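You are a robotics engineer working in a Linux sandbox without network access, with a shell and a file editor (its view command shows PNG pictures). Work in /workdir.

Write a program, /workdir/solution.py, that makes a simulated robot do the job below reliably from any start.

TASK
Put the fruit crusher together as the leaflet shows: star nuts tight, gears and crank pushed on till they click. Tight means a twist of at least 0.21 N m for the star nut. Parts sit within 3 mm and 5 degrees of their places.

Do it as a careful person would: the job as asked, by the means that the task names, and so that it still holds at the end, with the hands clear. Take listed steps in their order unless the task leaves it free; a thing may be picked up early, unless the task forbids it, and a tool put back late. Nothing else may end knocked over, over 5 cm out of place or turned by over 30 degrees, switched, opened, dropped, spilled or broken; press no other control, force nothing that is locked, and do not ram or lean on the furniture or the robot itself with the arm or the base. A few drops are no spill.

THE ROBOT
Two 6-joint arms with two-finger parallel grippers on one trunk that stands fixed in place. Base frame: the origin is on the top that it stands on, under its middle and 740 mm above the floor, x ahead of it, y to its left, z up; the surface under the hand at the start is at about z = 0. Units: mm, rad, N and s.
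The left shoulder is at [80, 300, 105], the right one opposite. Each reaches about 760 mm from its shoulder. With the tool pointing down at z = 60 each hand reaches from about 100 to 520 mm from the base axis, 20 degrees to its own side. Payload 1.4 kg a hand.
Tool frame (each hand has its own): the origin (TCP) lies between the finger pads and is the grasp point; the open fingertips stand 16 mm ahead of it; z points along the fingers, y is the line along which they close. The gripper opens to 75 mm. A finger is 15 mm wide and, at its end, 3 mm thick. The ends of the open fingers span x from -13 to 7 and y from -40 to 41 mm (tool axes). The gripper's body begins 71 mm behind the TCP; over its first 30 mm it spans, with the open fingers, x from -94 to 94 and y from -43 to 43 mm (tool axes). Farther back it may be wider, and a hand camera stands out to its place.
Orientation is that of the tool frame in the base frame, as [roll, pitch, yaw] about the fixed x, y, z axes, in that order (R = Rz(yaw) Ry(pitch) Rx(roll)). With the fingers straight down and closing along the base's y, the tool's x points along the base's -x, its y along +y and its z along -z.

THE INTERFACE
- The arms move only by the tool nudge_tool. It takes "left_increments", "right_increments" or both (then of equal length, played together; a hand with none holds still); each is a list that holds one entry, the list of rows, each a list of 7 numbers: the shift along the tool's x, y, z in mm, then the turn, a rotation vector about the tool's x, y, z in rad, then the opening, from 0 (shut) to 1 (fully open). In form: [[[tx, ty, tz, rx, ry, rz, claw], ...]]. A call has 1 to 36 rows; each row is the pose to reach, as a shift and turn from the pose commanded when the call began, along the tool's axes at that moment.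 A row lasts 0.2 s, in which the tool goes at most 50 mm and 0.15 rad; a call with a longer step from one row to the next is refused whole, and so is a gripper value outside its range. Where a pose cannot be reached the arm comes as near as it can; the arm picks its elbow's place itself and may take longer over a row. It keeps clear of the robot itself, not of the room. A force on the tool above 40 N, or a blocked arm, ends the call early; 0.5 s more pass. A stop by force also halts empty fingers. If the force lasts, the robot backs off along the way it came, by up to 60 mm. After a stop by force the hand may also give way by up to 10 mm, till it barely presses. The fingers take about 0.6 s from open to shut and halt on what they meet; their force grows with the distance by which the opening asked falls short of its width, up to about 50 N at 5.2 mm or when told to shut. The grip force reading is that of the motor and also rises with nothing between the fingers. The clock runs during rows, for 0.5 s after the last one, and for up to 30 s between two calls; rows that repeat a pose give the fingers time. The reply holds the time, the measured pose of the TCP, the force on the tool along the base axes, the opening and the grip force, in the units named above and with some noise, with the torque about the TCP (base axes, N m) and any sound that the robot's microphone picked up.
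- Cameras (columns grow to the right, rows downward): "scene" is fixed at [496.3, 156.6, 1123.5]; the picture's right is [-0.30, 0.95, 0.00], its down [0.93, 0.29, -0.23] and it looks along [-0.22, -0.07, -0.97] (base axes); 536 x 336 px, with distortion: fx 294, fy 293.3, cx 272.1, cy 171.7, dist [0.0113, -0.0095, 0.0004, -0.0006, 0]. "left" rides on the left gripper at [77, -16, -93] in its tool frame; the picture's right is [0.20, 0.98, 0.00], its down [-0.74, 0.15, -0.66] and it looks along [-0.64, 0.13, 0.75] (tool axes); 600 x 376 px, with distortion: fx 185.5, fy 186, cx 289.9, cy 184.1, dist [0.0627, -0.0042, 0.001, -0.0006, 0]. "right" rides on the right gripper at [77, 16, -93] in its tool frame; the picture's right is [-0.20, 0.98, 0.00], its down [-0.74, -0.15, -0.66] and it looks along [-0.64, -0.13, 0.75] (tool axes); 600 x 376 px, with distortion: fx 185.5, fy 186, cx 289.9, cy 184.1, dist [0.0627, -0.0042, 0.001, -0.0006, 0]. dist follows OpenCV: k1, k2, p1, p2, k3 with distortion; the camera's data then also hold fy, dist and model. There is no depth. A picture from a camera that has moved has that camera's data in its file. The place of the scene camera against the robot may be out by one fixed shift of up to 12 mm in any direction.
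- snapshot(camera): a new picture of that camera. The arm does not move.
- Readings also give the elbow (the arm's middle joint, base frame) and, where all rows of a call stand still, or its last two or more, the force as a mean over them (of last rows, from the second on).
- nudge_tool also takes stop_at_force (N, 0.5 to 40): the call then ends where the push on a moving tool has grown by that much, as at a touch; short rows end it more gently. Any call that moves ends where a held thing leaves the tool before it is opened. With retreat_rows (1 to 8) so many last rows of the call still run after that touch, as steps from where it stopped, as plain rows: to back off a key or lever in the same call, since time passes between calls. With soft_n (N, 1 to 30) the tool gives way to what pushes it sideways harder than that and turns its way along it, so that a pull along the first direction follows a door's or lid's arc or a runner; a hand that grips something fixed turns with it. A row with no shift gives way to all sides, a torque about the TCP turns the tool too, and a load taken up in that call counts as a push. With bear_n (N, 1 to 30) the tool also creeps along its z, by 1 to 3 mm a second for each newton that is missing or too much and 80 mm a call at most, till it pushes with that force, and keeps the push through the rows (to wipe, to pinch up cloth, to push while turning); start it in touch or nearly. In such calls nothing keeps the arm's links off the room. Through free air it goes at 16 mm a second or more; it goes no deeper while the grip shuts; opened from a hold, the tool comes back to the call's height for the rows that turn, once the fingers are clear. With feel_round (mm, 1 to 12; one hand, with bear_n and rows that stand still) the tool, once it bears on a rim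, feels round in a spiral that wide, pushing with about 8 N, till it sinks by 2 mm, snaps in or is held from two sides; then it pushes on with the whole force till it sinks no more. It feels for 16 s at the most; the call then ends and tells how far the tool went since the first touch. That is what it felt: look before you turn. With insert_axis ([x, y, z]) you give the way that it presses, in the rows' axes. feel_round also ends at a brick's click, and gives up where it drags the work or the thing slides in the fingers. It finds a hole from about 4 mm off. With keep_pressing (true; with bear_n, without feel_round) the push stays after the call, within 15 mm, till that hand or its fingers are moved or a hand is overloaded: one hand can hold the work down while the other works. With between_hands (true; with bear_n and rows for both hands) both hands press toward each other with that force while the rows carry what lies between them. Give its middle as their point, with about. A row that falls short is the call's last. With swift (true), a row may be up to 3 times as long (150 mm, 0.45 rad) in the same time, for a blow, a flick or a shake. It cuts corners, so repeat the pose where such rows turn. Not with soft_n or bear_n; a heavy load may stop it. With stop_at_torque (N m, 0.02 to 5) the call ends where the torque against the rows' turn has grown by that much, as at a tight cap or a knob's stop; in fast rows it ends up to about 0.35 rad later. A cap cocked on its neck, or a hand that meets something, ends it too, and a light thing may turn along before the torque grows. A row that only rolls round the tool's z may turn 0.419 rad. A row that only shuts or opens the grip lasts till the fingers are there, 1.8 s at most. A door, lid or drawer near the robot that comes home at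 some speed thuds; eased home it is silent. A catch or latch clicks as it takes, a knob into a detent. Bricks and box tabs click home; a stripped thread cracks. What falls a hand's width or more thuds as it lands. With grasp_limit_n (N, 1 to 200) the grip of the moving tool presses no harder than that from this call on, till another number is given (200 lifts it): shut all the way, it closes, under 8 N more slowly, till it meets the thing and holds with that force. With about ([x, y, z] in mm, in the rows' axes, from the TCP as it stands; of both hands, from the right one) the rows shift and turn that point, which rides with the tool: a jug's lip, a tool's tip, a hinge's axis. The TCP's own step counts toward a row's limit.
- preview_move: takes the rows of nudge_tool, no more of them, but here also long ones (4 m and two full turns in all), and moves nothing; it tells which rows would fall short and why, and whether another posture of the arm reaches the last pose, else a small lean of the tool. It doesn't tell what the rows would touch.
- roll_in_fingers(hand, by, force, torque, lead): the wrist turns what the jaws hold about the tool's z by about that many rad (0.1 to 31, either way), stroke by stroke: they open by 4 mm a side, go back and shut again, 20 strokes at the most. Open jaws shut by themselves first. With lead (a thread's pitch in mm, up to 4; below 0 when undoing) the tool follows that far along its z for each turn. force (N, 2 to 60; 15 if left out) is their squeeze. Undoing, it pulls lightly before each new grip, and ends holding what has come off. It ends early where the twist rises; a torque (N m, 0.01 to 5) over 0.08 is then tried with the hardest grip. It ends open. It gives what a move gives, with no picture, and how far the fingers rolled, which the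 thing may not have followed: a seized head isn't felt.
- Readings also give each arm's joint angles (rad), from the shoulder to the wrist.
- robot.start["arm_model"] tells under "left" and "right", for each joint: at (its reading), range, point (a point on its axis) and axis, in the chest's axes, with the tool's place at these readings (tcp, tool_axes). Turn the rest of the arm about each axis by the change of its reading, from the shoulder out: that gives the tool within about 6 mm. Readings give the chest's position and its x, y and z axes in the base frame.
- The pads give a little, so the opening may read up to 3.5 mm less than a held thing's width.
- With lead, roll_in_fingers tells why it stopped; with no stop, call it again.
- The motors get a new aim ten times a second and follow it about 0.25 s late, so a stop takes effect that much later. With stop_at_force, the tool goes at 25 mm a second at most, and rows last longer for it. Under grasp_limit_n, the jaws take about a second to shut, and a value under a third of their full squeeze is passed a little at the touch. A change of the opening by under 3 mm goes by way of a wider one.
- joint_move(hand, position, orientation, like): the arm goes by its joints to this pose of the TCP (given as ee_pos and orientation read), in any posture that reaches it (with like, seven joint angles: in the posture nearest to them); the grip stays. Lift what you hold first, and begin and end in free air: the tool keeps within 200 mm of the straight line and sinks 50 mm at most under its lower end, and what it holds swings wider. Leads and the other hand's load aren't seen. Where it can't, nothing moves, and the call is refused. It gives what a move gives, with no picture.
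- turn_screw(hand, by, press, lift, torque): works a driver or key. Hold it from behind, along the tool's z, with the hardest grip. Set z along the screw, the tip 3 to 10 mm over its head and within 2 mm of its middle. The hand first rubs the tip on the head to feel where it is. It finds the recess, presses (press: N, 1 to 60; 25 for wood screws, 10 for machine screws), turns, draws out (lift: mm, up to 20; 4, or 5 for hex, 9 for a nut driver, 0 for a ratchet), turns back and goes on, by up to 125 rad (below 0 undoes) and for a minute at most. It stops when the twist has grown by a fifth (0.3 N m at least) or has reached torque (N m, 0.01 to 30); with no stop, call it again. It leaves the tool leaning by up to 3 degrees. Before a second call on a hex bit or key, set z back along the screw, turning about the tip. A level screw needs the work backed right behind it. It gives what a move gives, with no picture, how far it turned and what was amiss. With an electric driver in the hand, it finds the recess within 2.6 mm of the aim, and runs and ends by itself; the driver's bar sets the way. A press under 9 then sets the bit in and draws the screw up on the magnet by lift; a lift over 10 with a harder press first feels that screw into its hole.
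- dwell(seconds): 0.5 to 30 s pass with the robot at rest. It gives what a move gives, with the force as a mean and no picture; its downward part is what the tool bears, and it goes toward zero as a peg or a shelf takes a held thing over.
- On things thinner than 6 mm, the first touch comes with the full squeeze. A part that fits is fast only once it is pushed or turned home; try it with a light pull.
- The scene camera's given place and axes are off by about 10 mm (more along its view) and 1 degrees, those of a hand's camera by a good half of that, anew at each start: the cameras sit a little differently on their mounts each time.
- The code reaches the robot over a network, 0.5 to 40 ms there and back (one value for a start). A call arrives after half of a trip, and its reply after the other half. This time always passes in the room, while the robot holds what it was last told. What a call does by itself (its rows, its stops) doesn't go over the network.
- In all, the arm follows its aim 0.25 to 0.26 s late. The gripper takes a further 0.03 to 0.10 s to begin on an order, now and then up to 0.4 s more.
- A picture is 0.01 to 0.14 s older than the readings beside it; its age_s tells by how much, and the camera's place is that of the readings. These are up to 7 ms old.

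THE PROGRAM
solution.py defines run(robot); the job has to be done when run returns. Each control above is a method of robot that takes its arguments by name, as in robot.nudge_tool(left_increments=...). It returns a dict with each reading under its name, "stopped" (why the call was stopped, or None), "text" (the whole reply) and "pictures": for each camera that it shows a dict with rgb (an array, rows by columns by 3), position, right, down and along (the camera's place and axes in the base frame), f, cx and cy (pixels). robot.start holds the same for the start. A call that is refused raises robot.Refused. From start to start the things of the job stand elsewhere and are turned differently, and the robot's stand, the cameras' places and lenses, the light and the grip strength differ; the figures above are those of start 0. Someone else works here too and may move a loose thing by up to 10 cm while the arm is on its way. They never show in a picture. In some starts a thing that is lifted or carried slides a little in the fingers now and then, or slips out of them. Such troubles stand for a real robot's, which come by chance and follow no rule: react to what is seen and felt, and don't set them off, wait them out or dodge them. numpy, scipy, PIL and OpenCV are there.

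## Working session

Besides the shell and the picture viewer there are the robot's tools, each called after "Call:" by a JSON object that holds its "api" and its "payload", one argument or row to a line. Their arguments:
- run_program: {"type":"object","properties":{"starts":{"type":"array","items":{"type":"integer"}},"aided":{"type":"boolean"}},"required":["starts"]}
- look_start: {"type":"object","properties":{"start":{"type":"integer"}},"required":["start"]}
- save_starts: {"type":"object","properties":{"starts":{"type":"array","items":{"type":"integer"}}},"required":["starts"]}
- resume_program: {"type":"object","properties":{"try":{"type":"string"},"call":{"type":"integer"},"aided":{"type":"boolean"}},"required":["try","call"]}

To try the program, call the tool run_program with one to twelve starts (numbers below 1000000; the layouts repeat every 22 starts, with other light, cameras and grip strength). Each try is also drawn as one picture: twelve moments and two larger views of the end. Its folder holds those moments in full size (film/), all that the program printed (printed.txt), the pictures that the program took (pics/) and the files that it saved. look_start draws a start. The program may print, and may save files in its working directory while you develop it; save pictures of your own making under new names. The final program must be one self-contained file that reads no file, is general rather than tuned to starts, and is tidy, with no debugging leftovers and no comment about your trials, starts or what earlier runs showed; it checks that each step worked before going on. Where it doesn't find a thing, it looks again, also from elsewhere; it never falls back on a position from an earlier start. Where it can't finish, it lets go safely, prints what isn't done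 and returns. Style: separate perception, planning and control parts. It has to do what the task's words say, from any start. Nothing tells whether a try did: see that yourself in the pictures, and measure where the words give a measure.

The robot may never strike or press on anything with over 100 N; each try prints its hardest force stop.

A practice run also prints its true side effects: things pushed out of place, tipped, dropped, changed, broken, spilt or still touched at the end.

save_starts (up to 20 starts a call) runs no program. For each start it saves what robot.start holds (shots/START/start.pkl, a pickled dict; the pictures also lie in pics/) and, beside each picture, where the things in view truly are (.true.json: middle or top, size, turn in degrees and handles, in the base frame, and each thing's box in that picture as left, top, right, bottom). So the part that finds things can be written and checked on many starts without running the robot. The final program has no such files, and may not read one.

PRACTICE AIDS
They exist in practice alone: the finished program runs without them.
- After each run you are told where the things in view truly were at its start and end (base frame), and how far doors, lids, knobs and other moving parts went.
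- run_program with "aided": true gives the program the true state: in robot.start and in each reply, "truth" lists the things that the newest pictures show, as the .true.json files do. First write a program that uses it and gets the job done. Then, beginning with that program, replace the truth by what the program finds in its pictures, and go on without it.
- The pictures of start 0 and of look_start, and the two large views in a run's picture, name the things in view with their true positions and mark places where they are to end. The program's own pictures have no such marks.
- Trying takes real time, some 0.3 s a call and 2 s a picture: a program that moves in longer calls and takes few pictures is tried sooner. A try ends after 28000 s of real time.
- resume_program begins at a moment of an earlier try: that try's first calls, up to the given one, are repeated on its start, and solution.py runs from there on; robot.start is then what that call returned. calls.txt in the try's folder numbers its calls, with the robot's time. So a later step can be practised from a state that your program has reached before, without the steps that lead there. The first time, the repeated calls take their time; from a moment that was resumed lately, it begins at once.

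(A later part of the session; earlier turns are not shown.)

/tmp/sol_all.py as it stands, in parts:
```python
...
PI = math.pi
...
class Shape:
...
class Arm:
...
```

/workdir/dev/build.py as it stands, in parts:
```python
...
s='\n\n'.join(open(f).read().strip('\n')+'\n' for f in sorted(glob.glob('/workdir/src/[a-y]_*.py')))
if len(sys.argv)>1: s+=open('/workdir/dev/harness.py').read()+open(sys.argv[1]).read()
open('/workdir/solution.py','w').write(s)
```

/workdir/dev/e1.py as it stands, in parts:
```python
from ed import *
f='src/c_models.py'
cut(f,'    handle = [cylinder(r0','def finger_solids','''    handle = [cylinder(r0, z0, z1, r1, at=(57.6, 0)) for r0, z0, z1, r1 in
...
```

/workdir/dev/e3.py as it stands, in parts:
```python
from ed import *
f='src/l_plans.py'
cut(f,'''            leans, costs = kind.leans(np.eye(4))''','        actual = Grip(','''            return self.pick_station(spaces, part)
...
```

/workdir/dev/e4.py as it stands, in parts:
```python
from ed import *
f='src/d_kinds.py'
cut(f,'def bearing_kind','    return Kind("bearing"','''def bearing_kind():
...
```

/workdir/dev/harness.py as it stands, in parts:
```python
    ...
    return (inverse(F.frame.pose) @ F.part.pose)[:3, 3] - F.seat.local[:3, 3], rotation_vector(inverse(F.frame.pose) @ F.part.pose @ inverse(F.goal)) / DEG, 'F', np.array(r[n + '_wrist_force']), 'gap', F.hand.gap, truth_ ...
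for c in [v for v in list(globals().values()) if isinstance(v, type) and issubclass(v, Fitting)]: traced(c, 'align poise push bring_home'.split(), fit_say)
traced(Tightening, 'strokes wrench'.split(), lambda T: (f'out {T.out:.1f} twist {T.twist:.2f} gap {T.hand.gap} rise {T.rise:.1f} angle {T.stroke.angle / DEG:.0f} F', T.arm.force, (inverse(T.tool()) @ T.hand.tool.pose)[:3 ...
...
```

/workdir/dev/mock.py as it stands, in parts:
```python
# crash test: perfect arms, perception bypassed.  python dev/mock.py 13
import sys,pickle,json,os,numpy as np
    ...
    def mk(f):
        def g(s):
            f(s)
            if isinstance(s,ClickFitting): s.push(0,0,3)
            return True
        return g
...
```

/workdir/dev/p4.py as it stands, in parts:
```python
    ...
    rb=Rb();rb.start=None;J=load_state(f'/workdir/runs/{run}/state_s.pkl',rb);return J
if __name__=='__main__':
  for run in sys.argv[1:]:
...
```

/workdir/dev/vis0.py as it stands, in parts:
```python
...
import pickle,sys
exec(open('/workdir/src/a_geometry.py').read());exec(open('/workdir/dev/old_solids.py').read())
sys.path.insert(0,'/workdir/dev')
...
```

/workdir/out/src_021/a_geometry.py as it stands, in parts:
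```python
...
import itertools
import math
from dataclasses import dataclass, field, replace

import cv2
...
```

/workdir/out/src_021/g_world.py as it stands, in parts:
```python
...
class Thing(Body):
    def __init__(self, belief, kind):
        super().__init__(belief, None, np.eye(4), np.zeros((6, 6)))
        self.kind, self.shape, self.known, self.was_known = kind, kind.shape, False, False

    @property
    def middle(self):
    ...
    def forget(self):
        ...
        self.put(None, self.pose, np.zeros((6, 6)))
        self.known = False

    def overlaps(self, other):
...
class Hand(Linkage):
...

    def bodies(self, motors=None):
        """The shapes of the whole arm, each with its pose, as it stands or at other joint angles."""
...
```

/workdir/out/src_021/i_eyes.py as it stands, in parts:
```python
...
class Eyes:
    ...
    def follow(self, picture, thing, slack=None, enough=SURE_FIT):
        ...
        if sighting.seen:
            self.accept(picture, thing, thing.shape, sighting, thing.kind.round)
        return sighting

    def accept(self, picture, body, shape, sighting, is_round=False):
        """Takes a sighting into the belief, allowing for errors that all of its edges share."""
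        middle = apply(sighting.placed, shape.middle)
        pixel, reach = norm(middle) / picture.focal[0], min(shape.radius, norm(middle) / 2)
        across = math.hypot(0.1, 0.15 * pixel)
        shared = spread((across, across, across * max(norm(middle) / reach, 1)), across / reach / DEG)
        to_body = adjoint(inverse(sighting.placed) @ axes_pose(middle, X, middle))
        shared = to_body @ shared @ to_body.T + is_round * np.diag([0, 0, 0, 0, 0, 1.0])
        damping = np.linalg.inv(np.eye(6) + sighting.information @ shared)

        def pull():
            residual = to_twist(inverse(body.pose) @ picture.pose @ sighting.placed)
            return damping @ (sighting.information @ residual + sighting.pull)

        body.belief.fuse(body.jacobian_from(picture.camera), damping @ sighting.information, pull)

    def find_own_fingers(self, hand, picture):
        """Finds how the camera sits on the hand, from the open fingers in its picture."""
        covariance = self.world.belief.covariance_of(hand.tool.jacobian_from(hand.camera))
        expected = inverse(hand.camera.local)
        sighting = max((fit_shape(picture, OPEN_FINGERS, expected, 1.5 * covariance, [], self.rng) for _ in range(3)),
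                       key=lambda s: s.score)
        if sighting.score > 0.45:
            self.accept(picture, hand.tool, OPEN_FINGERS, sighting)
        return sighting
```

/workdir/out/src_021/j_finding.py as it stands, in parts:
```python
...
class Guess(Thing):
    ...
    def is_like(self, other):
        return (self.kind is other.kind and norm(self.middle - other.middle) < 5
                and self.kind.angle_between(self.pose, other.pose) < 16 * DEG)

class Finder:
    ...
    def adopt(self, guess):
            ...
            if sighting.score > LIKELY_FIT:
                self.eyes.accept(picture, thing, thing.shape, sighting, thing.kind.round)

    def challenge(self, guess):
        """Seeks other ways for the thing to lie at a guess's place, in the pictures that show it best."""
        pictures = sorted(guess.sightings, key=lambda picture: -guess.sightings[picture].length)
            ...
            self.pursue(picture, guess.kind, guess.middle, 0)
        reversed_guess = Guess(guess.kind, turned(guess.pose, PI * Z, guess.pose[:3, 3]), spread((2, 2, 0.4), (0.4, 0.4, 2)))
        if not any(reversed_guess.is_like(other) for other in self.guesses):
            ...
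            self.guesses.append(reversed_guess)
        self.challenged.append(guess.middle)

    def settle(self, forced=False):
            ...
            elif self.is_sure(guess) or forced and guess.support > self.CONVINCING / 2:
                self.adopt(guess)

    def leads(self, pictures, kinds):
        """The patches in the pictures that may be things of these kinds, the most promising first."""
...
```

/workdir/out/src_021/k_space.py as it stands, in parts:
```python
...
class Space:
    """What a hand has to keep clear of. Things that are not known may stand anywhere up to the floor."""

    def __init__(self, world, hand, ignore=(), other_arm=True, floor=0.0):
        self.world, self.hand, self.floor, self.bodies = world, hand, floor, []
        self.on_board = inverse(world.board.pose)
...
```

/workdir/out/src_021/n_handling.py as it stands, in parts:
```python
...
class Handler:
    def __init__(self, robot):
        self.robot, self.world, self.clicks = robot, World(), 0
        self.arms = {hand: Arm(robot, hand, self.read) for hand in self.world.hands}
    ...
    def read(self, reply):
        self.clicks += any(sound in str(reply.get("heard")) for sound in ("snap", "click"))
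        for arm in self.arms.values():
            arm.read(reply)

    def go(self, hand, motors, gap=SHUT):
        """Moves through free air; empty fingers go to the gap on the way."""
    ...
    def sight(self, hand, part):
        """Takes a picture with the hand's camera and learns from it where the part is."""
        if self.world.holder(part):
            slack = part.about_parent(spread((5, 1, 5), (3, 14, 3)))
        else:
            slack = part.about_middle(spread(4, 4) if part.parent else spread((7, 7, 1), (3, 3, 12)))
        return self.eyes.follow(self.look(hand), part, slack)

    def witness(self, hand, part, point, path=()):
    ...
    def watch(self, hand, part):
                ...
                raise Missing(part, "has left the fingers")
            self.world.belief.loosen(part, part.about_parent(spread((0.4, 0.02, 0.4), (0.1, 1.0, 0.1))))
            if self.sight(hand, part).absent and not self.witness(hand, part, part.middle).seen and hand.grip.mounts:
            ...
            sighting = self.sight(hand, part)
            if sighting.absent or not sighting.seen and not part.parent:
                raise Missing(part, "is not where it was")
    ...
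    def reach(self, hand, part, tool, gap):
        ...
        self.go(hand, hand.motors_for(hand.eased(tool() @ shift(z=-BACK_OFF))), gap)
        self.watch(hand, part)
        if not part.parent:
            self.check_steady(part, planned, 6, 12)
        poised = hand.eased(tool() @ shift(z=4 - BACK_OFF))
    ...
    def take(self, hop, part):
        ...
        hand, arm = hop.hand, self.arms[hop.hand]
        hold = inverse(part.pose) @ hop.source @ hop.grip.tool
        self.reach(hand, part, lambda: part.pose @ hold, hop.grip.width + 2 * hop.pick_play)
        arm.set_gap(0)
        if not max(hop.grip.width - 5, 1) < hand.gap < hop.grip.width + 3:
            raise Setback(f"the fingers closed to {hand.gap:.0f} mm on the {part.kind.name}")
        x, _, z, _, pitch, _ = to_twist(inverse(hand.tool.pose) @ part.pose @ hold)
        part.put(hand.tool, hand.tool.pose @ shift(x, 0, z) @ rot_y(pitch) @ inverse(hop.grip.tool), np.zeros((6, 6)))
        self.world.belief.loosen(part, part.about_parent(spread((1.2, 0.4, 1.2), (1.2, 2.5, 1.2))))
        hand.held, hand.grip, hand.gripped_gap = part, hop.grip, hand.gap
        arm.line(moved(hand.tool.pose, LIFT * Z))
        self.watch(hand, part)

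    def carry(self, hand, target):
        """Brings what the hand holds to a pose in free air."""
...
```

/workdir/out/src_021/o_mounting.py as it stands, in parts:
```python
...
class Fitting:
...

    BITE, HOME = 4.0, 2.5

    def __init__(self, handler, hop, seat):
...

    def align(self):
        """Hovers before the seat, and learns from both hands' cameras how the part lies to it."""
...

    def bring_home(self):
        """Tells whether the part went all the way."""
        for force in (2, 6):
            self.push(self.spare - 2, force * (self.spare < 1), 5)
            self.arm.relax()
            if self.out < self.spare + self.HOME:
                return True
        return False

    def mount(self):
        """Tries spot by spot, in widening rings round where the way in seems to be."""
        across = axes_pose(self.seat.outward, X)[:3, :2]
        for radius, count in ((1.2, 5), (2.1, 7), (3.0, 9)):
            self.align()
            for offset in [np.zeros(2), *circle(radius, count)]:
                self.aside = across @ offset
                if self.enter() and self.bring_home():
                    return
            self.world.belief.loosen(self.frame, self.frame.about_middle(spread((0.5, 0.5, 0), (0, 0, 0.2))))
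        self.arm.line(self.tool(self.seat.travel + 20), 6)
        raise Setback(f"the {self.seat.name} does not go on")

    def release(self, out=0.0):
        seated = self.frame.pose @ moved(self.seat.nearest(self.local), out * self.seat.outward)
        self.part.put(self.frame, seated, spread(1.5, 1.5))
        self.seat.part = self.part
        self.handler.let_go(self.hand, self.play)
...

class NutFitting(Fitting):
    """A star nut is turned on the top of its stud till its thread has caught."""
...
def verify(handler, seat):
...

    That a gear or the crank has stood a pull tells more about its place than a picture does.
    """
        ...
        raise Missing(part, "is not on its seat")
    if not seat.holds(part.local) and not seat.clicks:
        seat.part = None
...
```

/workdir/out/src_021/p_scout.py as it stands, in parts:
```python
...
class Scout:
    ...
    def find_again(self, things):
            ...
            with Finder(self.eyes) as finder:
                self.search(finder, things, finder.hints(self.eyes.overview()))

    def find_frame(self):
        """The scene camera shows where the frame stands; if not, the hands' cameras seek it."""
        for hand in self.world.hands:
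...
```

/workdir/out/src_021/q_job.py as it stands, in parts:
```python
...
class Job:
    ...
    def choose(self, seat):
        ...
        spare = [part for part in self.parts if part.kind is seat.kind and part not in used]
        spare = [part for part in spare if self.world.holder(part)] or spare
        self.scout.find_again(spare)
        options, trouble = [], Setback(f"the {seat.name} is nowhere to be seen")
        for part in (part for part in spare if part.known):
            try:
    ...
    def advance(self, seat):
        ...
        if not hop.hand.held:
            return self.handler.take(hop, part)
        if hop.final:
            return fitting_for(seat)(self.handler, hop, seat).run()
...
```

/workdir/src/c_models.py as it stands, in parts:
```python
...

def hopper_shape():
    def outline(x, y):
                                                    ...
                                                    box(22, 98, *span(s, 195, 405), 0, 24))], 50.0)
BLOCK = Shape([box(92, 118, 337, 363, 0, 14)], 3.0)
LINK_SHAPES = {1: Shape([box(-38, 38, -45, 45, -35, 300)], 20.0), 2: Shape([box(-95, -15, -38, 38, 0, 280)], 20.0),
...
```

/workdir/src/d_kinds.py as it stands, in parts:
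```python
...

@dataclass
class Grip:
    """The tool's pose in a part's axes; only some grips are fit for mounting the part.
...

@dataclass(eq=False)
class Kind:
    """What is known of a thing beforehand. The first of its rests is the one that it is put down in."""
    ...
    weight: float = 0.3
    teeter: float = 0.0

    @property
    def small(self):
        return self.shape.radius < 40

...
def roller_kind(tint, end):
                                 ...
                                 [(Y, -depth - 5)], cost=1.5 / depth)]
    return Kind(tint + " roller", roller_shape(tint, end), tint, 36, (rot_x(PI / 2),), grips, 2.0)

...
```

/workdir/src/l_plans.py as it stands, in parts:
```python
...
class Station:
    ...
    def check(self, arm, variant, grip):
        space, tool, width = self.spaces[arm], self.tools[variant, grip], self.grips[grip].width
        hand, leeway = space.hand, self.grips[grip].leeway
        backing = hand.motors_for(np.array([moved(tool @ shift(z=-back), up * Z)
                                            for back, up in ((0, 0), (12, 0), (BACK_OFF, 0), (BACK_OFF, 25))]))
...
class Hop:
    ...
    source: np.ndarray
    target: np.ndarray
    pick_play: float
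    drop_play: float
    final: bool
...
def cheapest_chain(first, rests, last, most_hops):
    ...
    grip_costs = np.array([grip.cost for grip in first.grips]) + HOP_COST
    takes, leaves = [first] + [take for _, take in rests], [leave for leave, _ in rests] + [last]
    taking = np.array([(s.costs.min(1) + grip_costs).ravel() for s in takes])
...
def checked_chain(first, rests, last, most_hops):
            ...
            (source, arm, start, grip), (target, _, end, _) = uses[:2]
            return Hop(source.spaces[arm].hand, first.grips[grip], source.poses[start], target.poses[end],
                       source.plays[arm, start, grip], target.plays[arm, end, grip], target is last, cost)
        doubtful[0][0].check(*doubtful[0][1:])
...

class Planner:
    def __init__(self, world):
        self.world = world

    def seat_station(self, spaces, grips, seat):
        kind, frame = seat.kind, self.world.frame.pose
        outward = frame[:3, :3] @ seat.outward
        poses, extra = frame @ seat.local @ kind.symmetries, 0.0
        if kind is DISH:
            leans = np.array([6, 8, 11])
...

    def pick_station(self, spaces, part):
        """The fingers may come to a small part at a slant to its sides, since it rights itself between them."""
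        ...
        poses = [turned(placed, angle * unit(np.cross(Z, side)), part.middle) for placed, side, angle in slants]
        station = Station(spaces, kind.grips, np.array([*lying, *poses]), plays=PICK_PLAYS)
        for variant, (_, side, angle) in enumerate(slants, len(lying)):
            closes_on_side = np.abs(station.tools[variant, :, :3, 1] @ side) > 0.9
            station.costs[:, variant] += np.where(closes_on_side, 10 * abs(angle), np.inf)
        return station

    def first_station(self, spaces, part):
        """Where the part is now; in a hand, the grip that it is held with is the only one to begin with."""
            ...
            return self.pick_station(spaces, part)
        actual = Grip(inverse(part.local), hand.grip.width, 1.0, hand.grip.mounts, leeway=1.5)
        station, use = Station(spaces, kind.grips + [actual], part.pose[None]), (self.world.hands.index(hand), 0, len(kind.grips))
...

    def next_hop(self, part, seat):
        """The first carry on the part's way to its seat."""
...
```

```bash
cd /workdir/dev; cat > r1.py <<'E'
from rr import *
run=sys.argv[1];G=load(run);globals().update({k:v for k,v in G.items() if k not in('run','load','__name__','replay','state','Tape','End')})
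old=Finder.adopt;n=[0]
def adopt(F,g):
    if 'roller' in g.kind.name:
        end=g.shape.high[2];tell=Shape([cylinder(5,70,end,corners=12)],1.);o=[];tot=np.zeros(2)
        for p,s in g.sightings.items():
            if not s.seen: continue
            v=[]
            for flip in (np.eye(4),rot_x(PI)):
                pl=s.placed@flip;body=Shape([cylinder(19.8,-46.5,46.5),cylinder(5,46.5,69)],9.)
                t=fit_shape(p,tell,pl,spread(.4,.3),F.eyes.covers(p)+[(body,pl)],np.random.default_rng(0));v.append(t)
            o.append(f'{v[0].edges*100:.0f}/{v[1].edges*100:.0f}({v[0].length:.0f},{v[1].length:.0f})')
        riv=[round(h.support,2) for h in F.guesses if h.kind is g.kind and h is not g and h.pose[:3,2]@g.pose[:3,2]<0]
        print(run,g.kind.name,'dir',g.pose[1,2].round(1),round(g.support,2),riv,' '.join(o),flush=True);n[0]+=1
        if n[0]==2: raise End
    old(F,g)
Finder.adopt=adopt
replay(G,run)
E
time ./par.sh r1.py 021_start5 020_start0 020_start5 020_start9 021_start8 020_start12
```

```text
021_start5 black roller dir -1.0 0.39 [np.float64(0.37)] 0/22(0,75) 0/41(0,46) 0/62(0,34) 43/0(20,0) 0/24(0,25) 47/0(19,0) 0/49(0,12)
021_start5 white roller dir -1.0 0.37 [np.float64(0.24), np.float64(0.16)] 32/49(53,78) 0/66(0,52) 7/55(57,104) 0/72(0,25) 0/59(0,91)
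020_start0 black roller dir 1.0 0.55 [np.float64(0.27)] 66/35(59,30) 67/0(39,0) 77/0(27,0) 78/0(12,0) 73/0(11,0)
020_start0 white roller dir -1.0 0.31 [] 30/0(56,0) 0/68(0,88) 0/79(0,24) 0/21(0,79)
020_start5 black roller dir -1.0 0.4 [np.float64(0.34)] 0/32(0,70) 0/61(0,47) 0/57(0,35) 17/42(48,55) 28/0(9,0) 0/24(0,25) 0/62(0,12)
020_start5 white roller dir -1.0 0.29 [np.float64(0.28)] 0/45(0,49) 7/71(59,113) 0/54(0,90) 0/67(0,23) 0/32(0,151)
020_start9 black roller dir 1.0 0.79 [np.float64(0.58)] 54/0(62,0) 42/18(59,9) 81/0(34,0) 81/0(12,0) 47/0(19,0) 88/0(7,0) 42/0(45,0)
020_start9 white roller dir 1.0 0.75 [np.float64(0.52)] 79/0(72,0) 61/11(128,55) 93/0(37,0) 84/0(24,0) 50/0(86,0) 99/0(15,0)
021_start8 black roller dir 1.0 0.77 [np.float64(0.47)] 90/11(51,42) 63/20(76,25) 90/0(22,0) 95/0(14,0) 0/0(0,0) 0/23(0,67)
021_start8 white roller dir 1.0 0.75 [np.float64(0.21)] 90/10(108,113) 86/2(11,262) 97/0(45,0) 82/0(20,0) 0/13(0,62) 98/0(30,0)
020_start12 black roller dir 1.0 0.75 [np.float64(0.52)] 61/1(40,72) 94/0(34,0) 87/10(39,16) 66/0(12,0) 82/0(15,0) 74/0(12,0)
020_start12 white roller dir 1.0 0.81 [np.float64(-0.14)] 81/0(50,0) 63/4(85,30) 95/0(25,0) 80/0(25,0)
real	0m57.320s
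user	1m45.416s
sys	0m3.969s
```

```bash
cd /workdir/dev; grep -n "\.small" ../src/*.py; sed -n 1,20p ../src/a_geometry.py; cat > e5.py <<'E'
from ed import *
# --- models, kinds
f='src/c_models.py'
sub(f,'''def hopper_shape():''','''def drive_end_shape(end):
    """The piece of shaft that only one end of a roller has."""
    return Shape([cylinder(5, COLLAR + 2, end, corners=12)], 1.0)


def hopper_shape():''')
sub(f,'''BLOCK = Shape''','''BARREL = Shape([cylinder(19.8, -46.5, 46.5)], 9.0)
BLOCK = Shape''')
f='src/d_kinds.py'
sub(f,'''@dataclass
class Grip:''','''@dataclass(eq=False)
class Grip:''')
sub(f,'''    teeter: float = 0.0
''','''    teeter: float = 0.0
    drive_end: Shape = None
''')
sub(f,'self.shape.radius < 40','self.shape.radius < 60')
sub(f,'(rot_x(PI / 2),), grips, 2.0)','(rot_x(PI / 2),), grips, 2.0,\n                drive_end=drive_end_shape(end))')
# --- world
f='src/g_world.py'
sub(f,'''kind, kind.shape, False, False
''','''kind, kind.shape, False, False
        self.newly_lost, self.votes = False, 0.0
''')
sub(f,'''        self.known = False
''','''        self.known, self.newly_lost, self.votes = False, True, 0.0
''')
sub(f,'''    def bodies(self, motors=None):''','''    def grip_slack(self, millimetres, degrees):
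        """The covariance of a shift of the held part between the pads, which leave it play mostly along themselves."""
        across = degrees * (0.1 if self.held.kind.small and self.grip.mounts else 0.4)
        spin = spread(0, (0, 0, degrees * (self.held.kind in (NUT, CRANK))))
        return self.held.about_parent(spread(millimetres * np.array([1, 0.2, 1]), (across, degrees, across))) + spin

    def bodies(self, motors=None):''')
# --- eyes
f='src/i_eyes.py'
sub(f,'''            self.accept(picture, thing, thing.shape, sighting, thing.kind.round)
        return sighting
''','''            self.accept(picture, thing, thing.shape, sighting, thing.kind.round)
            self.tell_ends_apart(thing, {picture: sighting})
        return sighting

    def check_loose_things(self, picture, but=None):
        """Forgets the things that the picture should show lying about, and does not."""
        for thing in self.world.things:
            if thing.kind.grips and thing.known and not thing.parent and thing is not but:
                if norm(thing.middle - picture.pose[:3, 3]) < 400:
                    sighting = self.sight(picture, thing)
                    self.tell_ends_apart(thing, {picture: sighting})
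                    if sighting.score < POOR_FIT and sighting.share > 0.6 and sighting.length > 60:
                        thing.forget()

    def tell_ends_apart(self, thing, sightings):
        """The pictures of a loose roller vote on which end of it is the drive end."""
        if thing.kind.drive_end and not thing.parent:
            for (picture, sighting), sign in itertools.product(sightings.items(), SIGNS):
                if sighting.seen:
                    placed = sighting.placed @ rot_x(PI * (sign < 0))
                    end = fit_shape(picture, thing.kind.drive_end, placed, spread(0.4, 0.3),
                                    self.covers(picture, thing) + [(BARREL, placed)], self.rng)
                    thing.votes += sign * (end.edges - 0.3) * min(end.length / 60, 1)
            if thing.votes < 0:
                thing.put(None, thing.pose @ rot_x(PI), spread((2, 2, 0.5), (0.5, 0.5, 2)))
                thing.votes = -thing.votes
''')
f='src/j_finding.py'
sub(f,'''                self.eyes.accept(picture, thing, thing.shape, sighting, thing.kind.round)

''','''                self.eyes.accept(picture, thing, thing.shape, sighting, thing.kind.round)
        self.eyes.tell_ends_apart(thing, guess.sightings)

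''')
cut(f,'        reversed_guess = Guess(','        self.challenged.append','''        reversed_guess = Guess(guess.kind, turned(guess.pose, PI * Z, guess.middle), spread((2, 2, 0.4), (0.4, 0.4, 2)))
        if not guess.kind.drive_end and not any(reversed_guess.is_like(other) for other in self.guesses):
            for picture in pictures:
                self.weigh(reversed_guess, picture)
            self.guesses.append(reversed_guess)
''')
sub(f,'turned(guess.pose, PI * Z, guess.middle)','turned(guess.pose, PI * Z, guess.pose[:3, 3])')
sub(f,'''        return (self.kind is other.kind and norm(self.middle - other.middle) < 5
''','''        if self.kind is other.kind and self.kind.drive_end:
            return norm((self.pose - other.pose)[:3, 3]) < 5 and abs(self.pose[:3, 2] @ other.pose[:3, 2]) > 0.96
        return (self.kind is other.kind and norm(self.middle - other.middle) < 5
''')
sub(f,'''                self.adopt(guess)
''','''                self.adopt(guess)
                self.guesses.remove(guess)
''')
# --- plans
f='src/l_plans.py'
sub(f,'''        hand, leeway = space.hand, self.grips[grip].leeway
''','''        hand, leeway = space.hand, self.grips[grip].leeway + space.leeway
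''')
sub(f,'''    target: np.ndarray
''','''    target: np.ndarray
    way_out: np.ndarray
''')
sub(f,'''target.poses[end],
''','''target.poses[end], source.way_out,
''')
sub(f,'''class Planner:
    def __init__(self, world):
        self.world = world
''','''class Planner:
    """A grip is the less liked the more often it has been tried on a part."""

    def __init__(self, world):
        self.world, self.tried = world, []

    def spaces(self, part, leeway=0.0):
        return [Space(self.world, hand, ignore=[part], other_arm=False, leeway=leeway) for hand in self.world.hands]
''')
sub(f,'def pick_station(self, spaces, part):','def pick_station(self, spaces, part, way_out):')
sub(f,'np.array([*lying, *poses]), plays=PICK_PLAYS)','np.array([*lying, *poses]), 0.0, way_out, PICK_PLAYS)')
sub(f,'''10 * abs(angle), np.inf)
''','''10 * abs(angle), np.inf)
        for hop in (hop for tried, hop in self.tried if tried is part):
            station.costs[self.world.hands.index(hop.hand), :, kind.grips.index(hop.grip)] += 1.5
''')
cut(f,'    def first_station','        actual = Grip(','''    def holding_station(self, spaces, part):
        """In a hand, the grip that the part is held with is the only one to begin with."""
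        hand, kind = self.world.holder(part), part.kind
''')
cut(f,'    def next_hop','        for leave, _ in','''    def first_hop(self, spaces, part, seat):
        """A part is put down on the way only if that is much the easier, and as it lies only if that is needed too."""
        way_out = self.world.frame.pose[:3, :3] @ seat.outward * (seat.travel + HOVER) if part.parent else LIFT * Z
        first = self.holding_station(spaces, part) if self.world.holder(part) else self.pick_station(spaces, part, way_out)
        last, kind, rests = self.seat_station(spaces, first.grips, seat), part.kind, []
        hop, lying = checked_chain(first, [], last, 1), kind.nearest_rest(part.pose)[0]
        for rest, fair_cost in ((0, 3 * HOP_COST), (1 if lying == 3 else lying, 5 * HOP_COST)):
            if (not hop or hop.cost > fair_cost) and (rest or not rests):
                rests += self.rest_stations(spaces, first.grips, part, kind.rests[rest:rest + 1])
                hop = checked_chain(first, rests, last, 5) or hop
        return hop

    def next_hop(self, part, seat):
        """The first carry on the part's way to its seat; if there is no other way, the hand may graze things."""
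        for leeway in (0.0, 2.0):
            hop = self.first_hop(self.spaces(part, leeway), part, seat)
            if hop:
                return hop
        raise Setback(f"no way to take the {part.kind.name} to its seat")

    def way_to_put_down(self, part):
        """A carry that leaves a held part on the board."""
        spaces = self.spaces(part)
        first = self.holding_station(spaces, part)
''')
f='src/k_space.py'
sub(f,'''up to the floor."""''','''up to the floor.

    leeway is by how much the hand may seem to graze things where it takes or leaves a part.
    """''')
sub(f,'''floor=0.0):
        self.world, self.hand, self.floor, self.bodies = world, hand, floor, []''','''floor=0.0, leeway=0.0):
        self.world, self.hand, self.floor, self.leeway, self.bodies = world, hand, floor, leeway, []''')
# --- handling
f='src/n_handling.py'
sub(f,'self.robot, self.world, self.clicks = robot, World(), 0','self.robot, self.world, self.sounds = robot, World(), []')
sub(f,'''        self.clicks += any(sound in str(reply.get("heard")) for sound in ("snap", "click"))
''','''        self.sounds += re.findall("snap|click|pop", str(reply.get("heard")))
''')
sub(f,'''    def go(self''','''    def has_clicked(self, since=0):
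        """Whether a part was heard to click home after so many sounds, and not to come off again."""
        return len(self.sounds) > since and self.sounds[-1] != "pop"

    def go(self''')
sub(f,'''        if self.world.holder(part):
            slack = part.about_parent(spread((5, 1, 5), (3, 14, 3)))
''','''        if self.world.holder(part):
            slack = self.world.holder(part).grip_slack(5, 14)
''')
sub(f,'''        return self.eyes.follow(self.look(hand), part, slack)
''','''        picture = self.look(hand)
        self.eyes.check_loose_things(picture, but=part)
        return self.eyes.follow(picture, part, slack)
''')
sub(f,'part.about_parent(spread((0.4, 0.02, 0.4), (0.1, 1.0, 0.1)))','hand.grip_slack(0.4, 1)')
sub(f,'''not sighting.seen and not part.parent:''','''not sighting.seen and not part.parent and sighting.length > 60:''')
cut(f,'        if not max(hop.grip.width - 5, 1)','        self.watch(hand, part)\n\n    def carry','''        if not max(hop.grip.width - 5, 1) < hand.gap < hop.grip.width + 3:
            message = f"left a gap of {hand.gap:.0f} mm between the fingers"
            raise Setback(f"the {part.kind.name} {message}") if part.parent else Missing(part, message)
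        nominal = min(part.pose @ part.kind.symmetries, key=lambda lying: norm(lying - part.pose @ slant)) @ hop.grip.tool
        x, _, z, _, pitch, _ = to_twist(inverse(hand.tool.pose) @ nominal)
        part.put(hand.tool, hand.tool.pose @ shift(x, 0, z) @ rot_y(pitch) @ inverse(hop.grip.tool), spread(0.3, 0.5))
        hand.held, hand.grip, hand.gripped_gap = part, hop.grip, hand.gap
        self.world.belief.loosen(part, hand.grip_slack(1.2, 2.5))
        arm.line(moved(hand.tool.pose, hop.way_out))
''')
sub(f,'''        hold = inverse(part.pose) @ hop.source @ hop.grip.tool
        self.reach(hand, part, lambda: part.pose @ hold, hop.grip.width + 2 * hop.pick_play)
''','''        slant = inverse(part.pose) @ hop.source
        self.reach(hand, part, lambda: part.pose @ slant @ hop.grip.tool, hop.grip.width + 2 * hop.pick_play)
''')
sub(f,'''        nominal = min(part.pose @ part.kind.symmetries, key=lambda lying: norm(lying - part.pose @ slant)) @ hop.grip.tool
        x, _, z, _, pitch, _ = to_twist(inverse(hand.tool.pose) @ nominal)
''','''        symmetry = min(part.kind.symmetries, key=lambda symmetry: difference(symmetry, slant)[1])
        x, _, z, _, pitch, _ = to_twist(inverse(hand.tool.pose) @ part.pose @ symmetry @ hop.grip.tool)
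''')
# --- mounting
f='src/o_mounting.py'
sub(f,'''    BITE, HOME = 4.0, 2.5
''','''    BITE, HOME, RINGS = 4.0, 2.5, ((1.3, 4), (2.4, 7))
''')
cut(f,'    def align(self):','    def bring_home(self):\n        """Tells whether the part went','''    def wiggle(self, out):
        """Rocks the part about its way in, and rubs it round on the rim that it has met."""
        phases, middle = np.linspace(0, 2 * PI, 17)[1:], self.target(out)[:3, 3]
        angles = 1.4 / self.part.shape.radius * np.sin(phases)
        rubs = np.minimum(3 * np.sin(phases / 2), 2)[:, None] * np.c_[np.cos(2 * phases), np.sin(2 * phases)]
        across = axes_pose(self.outward, X)[:3, :2]
        tools = [moved(turned(self.tool(out), angle * self.outward, middle), across @ rub) for angle, rub in zip(angles, rubs)]
        self.arm.press(self.arm.joints_for(tools), -self.outward, self.part.local[:3, 3])

    def align(self, doubt):
        """Hovers before the seat, and learns from both hands' cameras how the part lies to it."""
        self.aside = np.zeros(3)
        self.arm.line(self.tool(self.seat.travel + HOVER + 2), 6)
        self.arm.make_aim_sure()
        self.world.belief.loosen(self.part, self.part.about_middle(spread(1.2, 0)) + self.hand.grip_slack(doubt, 2 * doubt))
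        self.handler.watch(self.hand, self.part)
        self.handler.witness(self.hand, self.part, self.part.pose[:3, 3], self.arm.joints_for(self.path()))

    def enter(self):
        """Tells whether the part got past the rim of its seat."""
        inside = self.seat.travel - self.BITE
        self.poise(self.seat.travel + HOVER - 1)
        self.push(inside - 4, 1, 2)
        if self.out > inside:
            self.wiggle(inside - 4)
        return self.out < inside

''')
cut(f,'        for force in (2, 6):','    def release(self, out','''        for force in (2, 6):
            self.push(self.spare - 2, force * (self.spare < 1), 5)
            if self.spare + self.HOME < self.out < self.seat.travel - self.BITE:
                self.wiggle(max(self.out - 6, self.spare - 2))
            self.arm.relax()
            if self.out < self.spare + self.HOME:
                return True
        return False

    def mount(self):
        """Tries spot by spot, in rings round where the way in seems to be; a small part is then taken anew."""
        across = axes_pose(self.seat.outward, X)[:3, :2]
        for doubt, (radius, count) in zip((1, 3), self.RINGS):
            self.align(doubt)
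            for offset in [np.zeros(2), *circle(radius, count)]:
                self.aside = across @ offset
                if self.enter() and self.bring_home():
                    return
            self.world.belief.loosen(self.frame, self.frame.about_middle(spread((0.5, 0.5, 0), (0, 0, 0.2))))
        self.arm.line(self.tool(self.seat.travel + 20), 6)
        self.hand.grip = replace(self.hand.grip, mounts=not self.part.kind.small)
        raise Setback(f"the {self.seat.name} does not go on")

''')
cut(f,'''    def mount(self):
        self.clicks''','class NutFitting','''    BITE, RINGS = 7.5, ((2.5, 4), (4.0, 7))

    def bring_home(self):
        sounds = len(self.handler.sounds)
        self.push(0, 1, 3)
        if self.out > 5:
            self.wiggle(0)
        for force in (4, 7, 10, 14):
            if self.out < 7 and not self.handler.has_clicked(sounds):
                self.arm.press([self.hand.motors], -force * self.outward, self.part.local[:3, 3], begin=0.6)
                self.world.belief.loosen(self.frame, self.frame.about_middle(spread((0.03, 0.1, 0), (0, 0, 0.03))) * force ** 2)
        self.arm.relax()
        return self.handler.has_clicked(sounds)


''')
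sub(f,'That a gear or the crank has stood a pull tells more about its place than a picture does.','That a gear or the crank has clicked tells more about its place than a picture does.')
sub(f,'    if not seat.holds(part.local) and not seat.clicks:','    if not (handler.has_clicked() if seat.clicks else seat.holds(part.local)):')
# --- scout, job
f='src/p_scout.py'
sub(f,'''                self.search(finder, things, finder.hints(self.eyes.overview()))
''','''                self.search(finder, things, finder.hints(self.eyes.overview()))
        for thing in things:
            thing.newly_lost = False
''')
f='src/q_job.py'
sub(f,'''        spare = [part for part in spare if self.world.holder(part)] or spare
        self.scout.find_again(spare)
''','''        held = [part for part in spare if self.world.holder(part)]
        if not held:
            self.scout.find_again([part for part in self.parts if part in spare or part.newly_lost])
''')
sub(f,'for part in (part for part in spare if part.known):','for part in held or [part for part in spare if part.known]:')
sub(f,'''            return self.handler.take(hop, part)
''','''            self.planner.tried.append((part, hop))
            return self.handler.take(hop, part)
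''')
sub('src/a_geometry.py','import math\n','import math\nimport re\n')
sub('dev/harness.py',"'align poise push bring_home'","'align poise push wiggle bring_home'")
sub('dev/mock.py',"            if isinstance(s,ClickFitting): s.push(0,0,3)\n","            if isinstance(s,ClickFitting): s.push(0,0,3);s.handler.sounds.append('snap')\n")
E
python e5.py; cat >> harness.py <<'E'
_forget = Thing.forget; _ends = Eyes.tell_ends_apart
def forget(th): log('FORGET', th.kind.name, th.middle, traceback.extract_stack()[-2].name); _forget(th)
def ends(E, th, s):
    z = th.pose[:3, 2].copy(); _ends(E, th, s)
    if z @ th.pose[:3, 2] < 0: log('FLIP', th.kind.name, th.pose[:3, 2], round(th.votes, 2))
Thing.forget = forget; Eyes.tell_ends_apart = ends
E
export OMP_NUM_THREADS=1 OPENBLAS_NUM_THREADS=1; python build.py xmock.py && time ./par.sh mock.py 13 3
```

```text
"""Assembles the fruit crusher: dish, bearings, rollers, hopper, star nuts, gears, crank."""
import contextlib
import copy
import functools
import itertools
import math
from dataclasses import dataclass, field, replace

import cv2
import numpy as np
from scipy.sparse.csgraph import dijkstra
from scipy.spatial.transform import Rotation

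cv2.setNumThreads(1)

# ======================================================================
# Geometry: poses are 4 x 4 matrices, lengths are mm, angles are rad
# ======================================================================

X, Y, Z = np.eye(3)
The fruit crusher is put together.
clock 819 cpu 45 {'calls': 408, 'pics': 105}
The fruit crusher is put together.
clock 858 cpu 58 {'calls': 431, 'pics': 110}
real	0m58.821s
user	1m44.189s
sys	0m0.629s
```

```bash
cd /workdir; ls; wc -l src/*; ls runs | tail -30; ls dev
```

```text
dev
out
pics
runs
shots
solution.py
src
start0
   154 src/a_geometry.py
   183 src/b_solids.py
   139 src/c_models.py
   231 src/d_kinds.py
    89 src/e_kinematics.py
   170 src/f_belief.py
   119 src/g_world.py
   266 src/h_pictures.py
   122 src/i_eyes.py
   242 src/j_finding.py
   123 src/k_space.py
   356 src/l_plans.py
   157 src/m_arms.py
   164 src/n_handling.py
   279 src/o_mounting.py
    86 src/p_scout.py
    93 src/q_job.py
  2973 total
019_start0
019_start1
019_start11
019_start12
019_start14
019_start16
019_start18
019_start2
019_start3
019_start5
019_start6
019_start9
020_start0
020_start11
020_start12
020_start14
020_start15
020_start17
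020_start18
020_start2
020_start3
020_start5
020_start6
020_start9
021_start1
021_start10
021_start13
021_start4
021_start5
021_start8
a1.py
al.py
build.py
c1.py
c2.py
c3.py
cache.py
ck.py
crops.py
e1.py
e2.py
e3.py
e4.py
e5.py
ed.py
ex1.py
ex2.py
ex3.py
ex4.py
f1.py
f2.py
f3.py
f4.py
f5.py
f6.py
f7.py
fr.py
fr2.py
g1.py
g2.py
g3.py
g4.py
g5.py
g6.py
g7.py
h1.py
harness.py
kin.py
leaf.py
lg.sh
load.py
log.txt
mock.py
mock0.py
mont.py
n1.py
old_solids.py
ov.py
p1.py
p2.py
p3.py
p4.py
p5.py
par.sh
q1.py
q2.py
q3.py
q4.py
r1.py
replay.py
rp.py
rr.py
s1.py
s2.py
s3.py
s4.py
s5.py
s6.py
s7.py
sheet.py
st.py
survey_lib.py
t1.py
t2.py
t3.py
t4.py
t5.py
t6.py
t7.py
t8.py
tri.py
v.py
vis0.py
w1.py
worlds.py
x1.py
x2.py
x3.py
x4.py
xfull.py
xmock.py
xsurvey.py
xsweep.py
z.py
```

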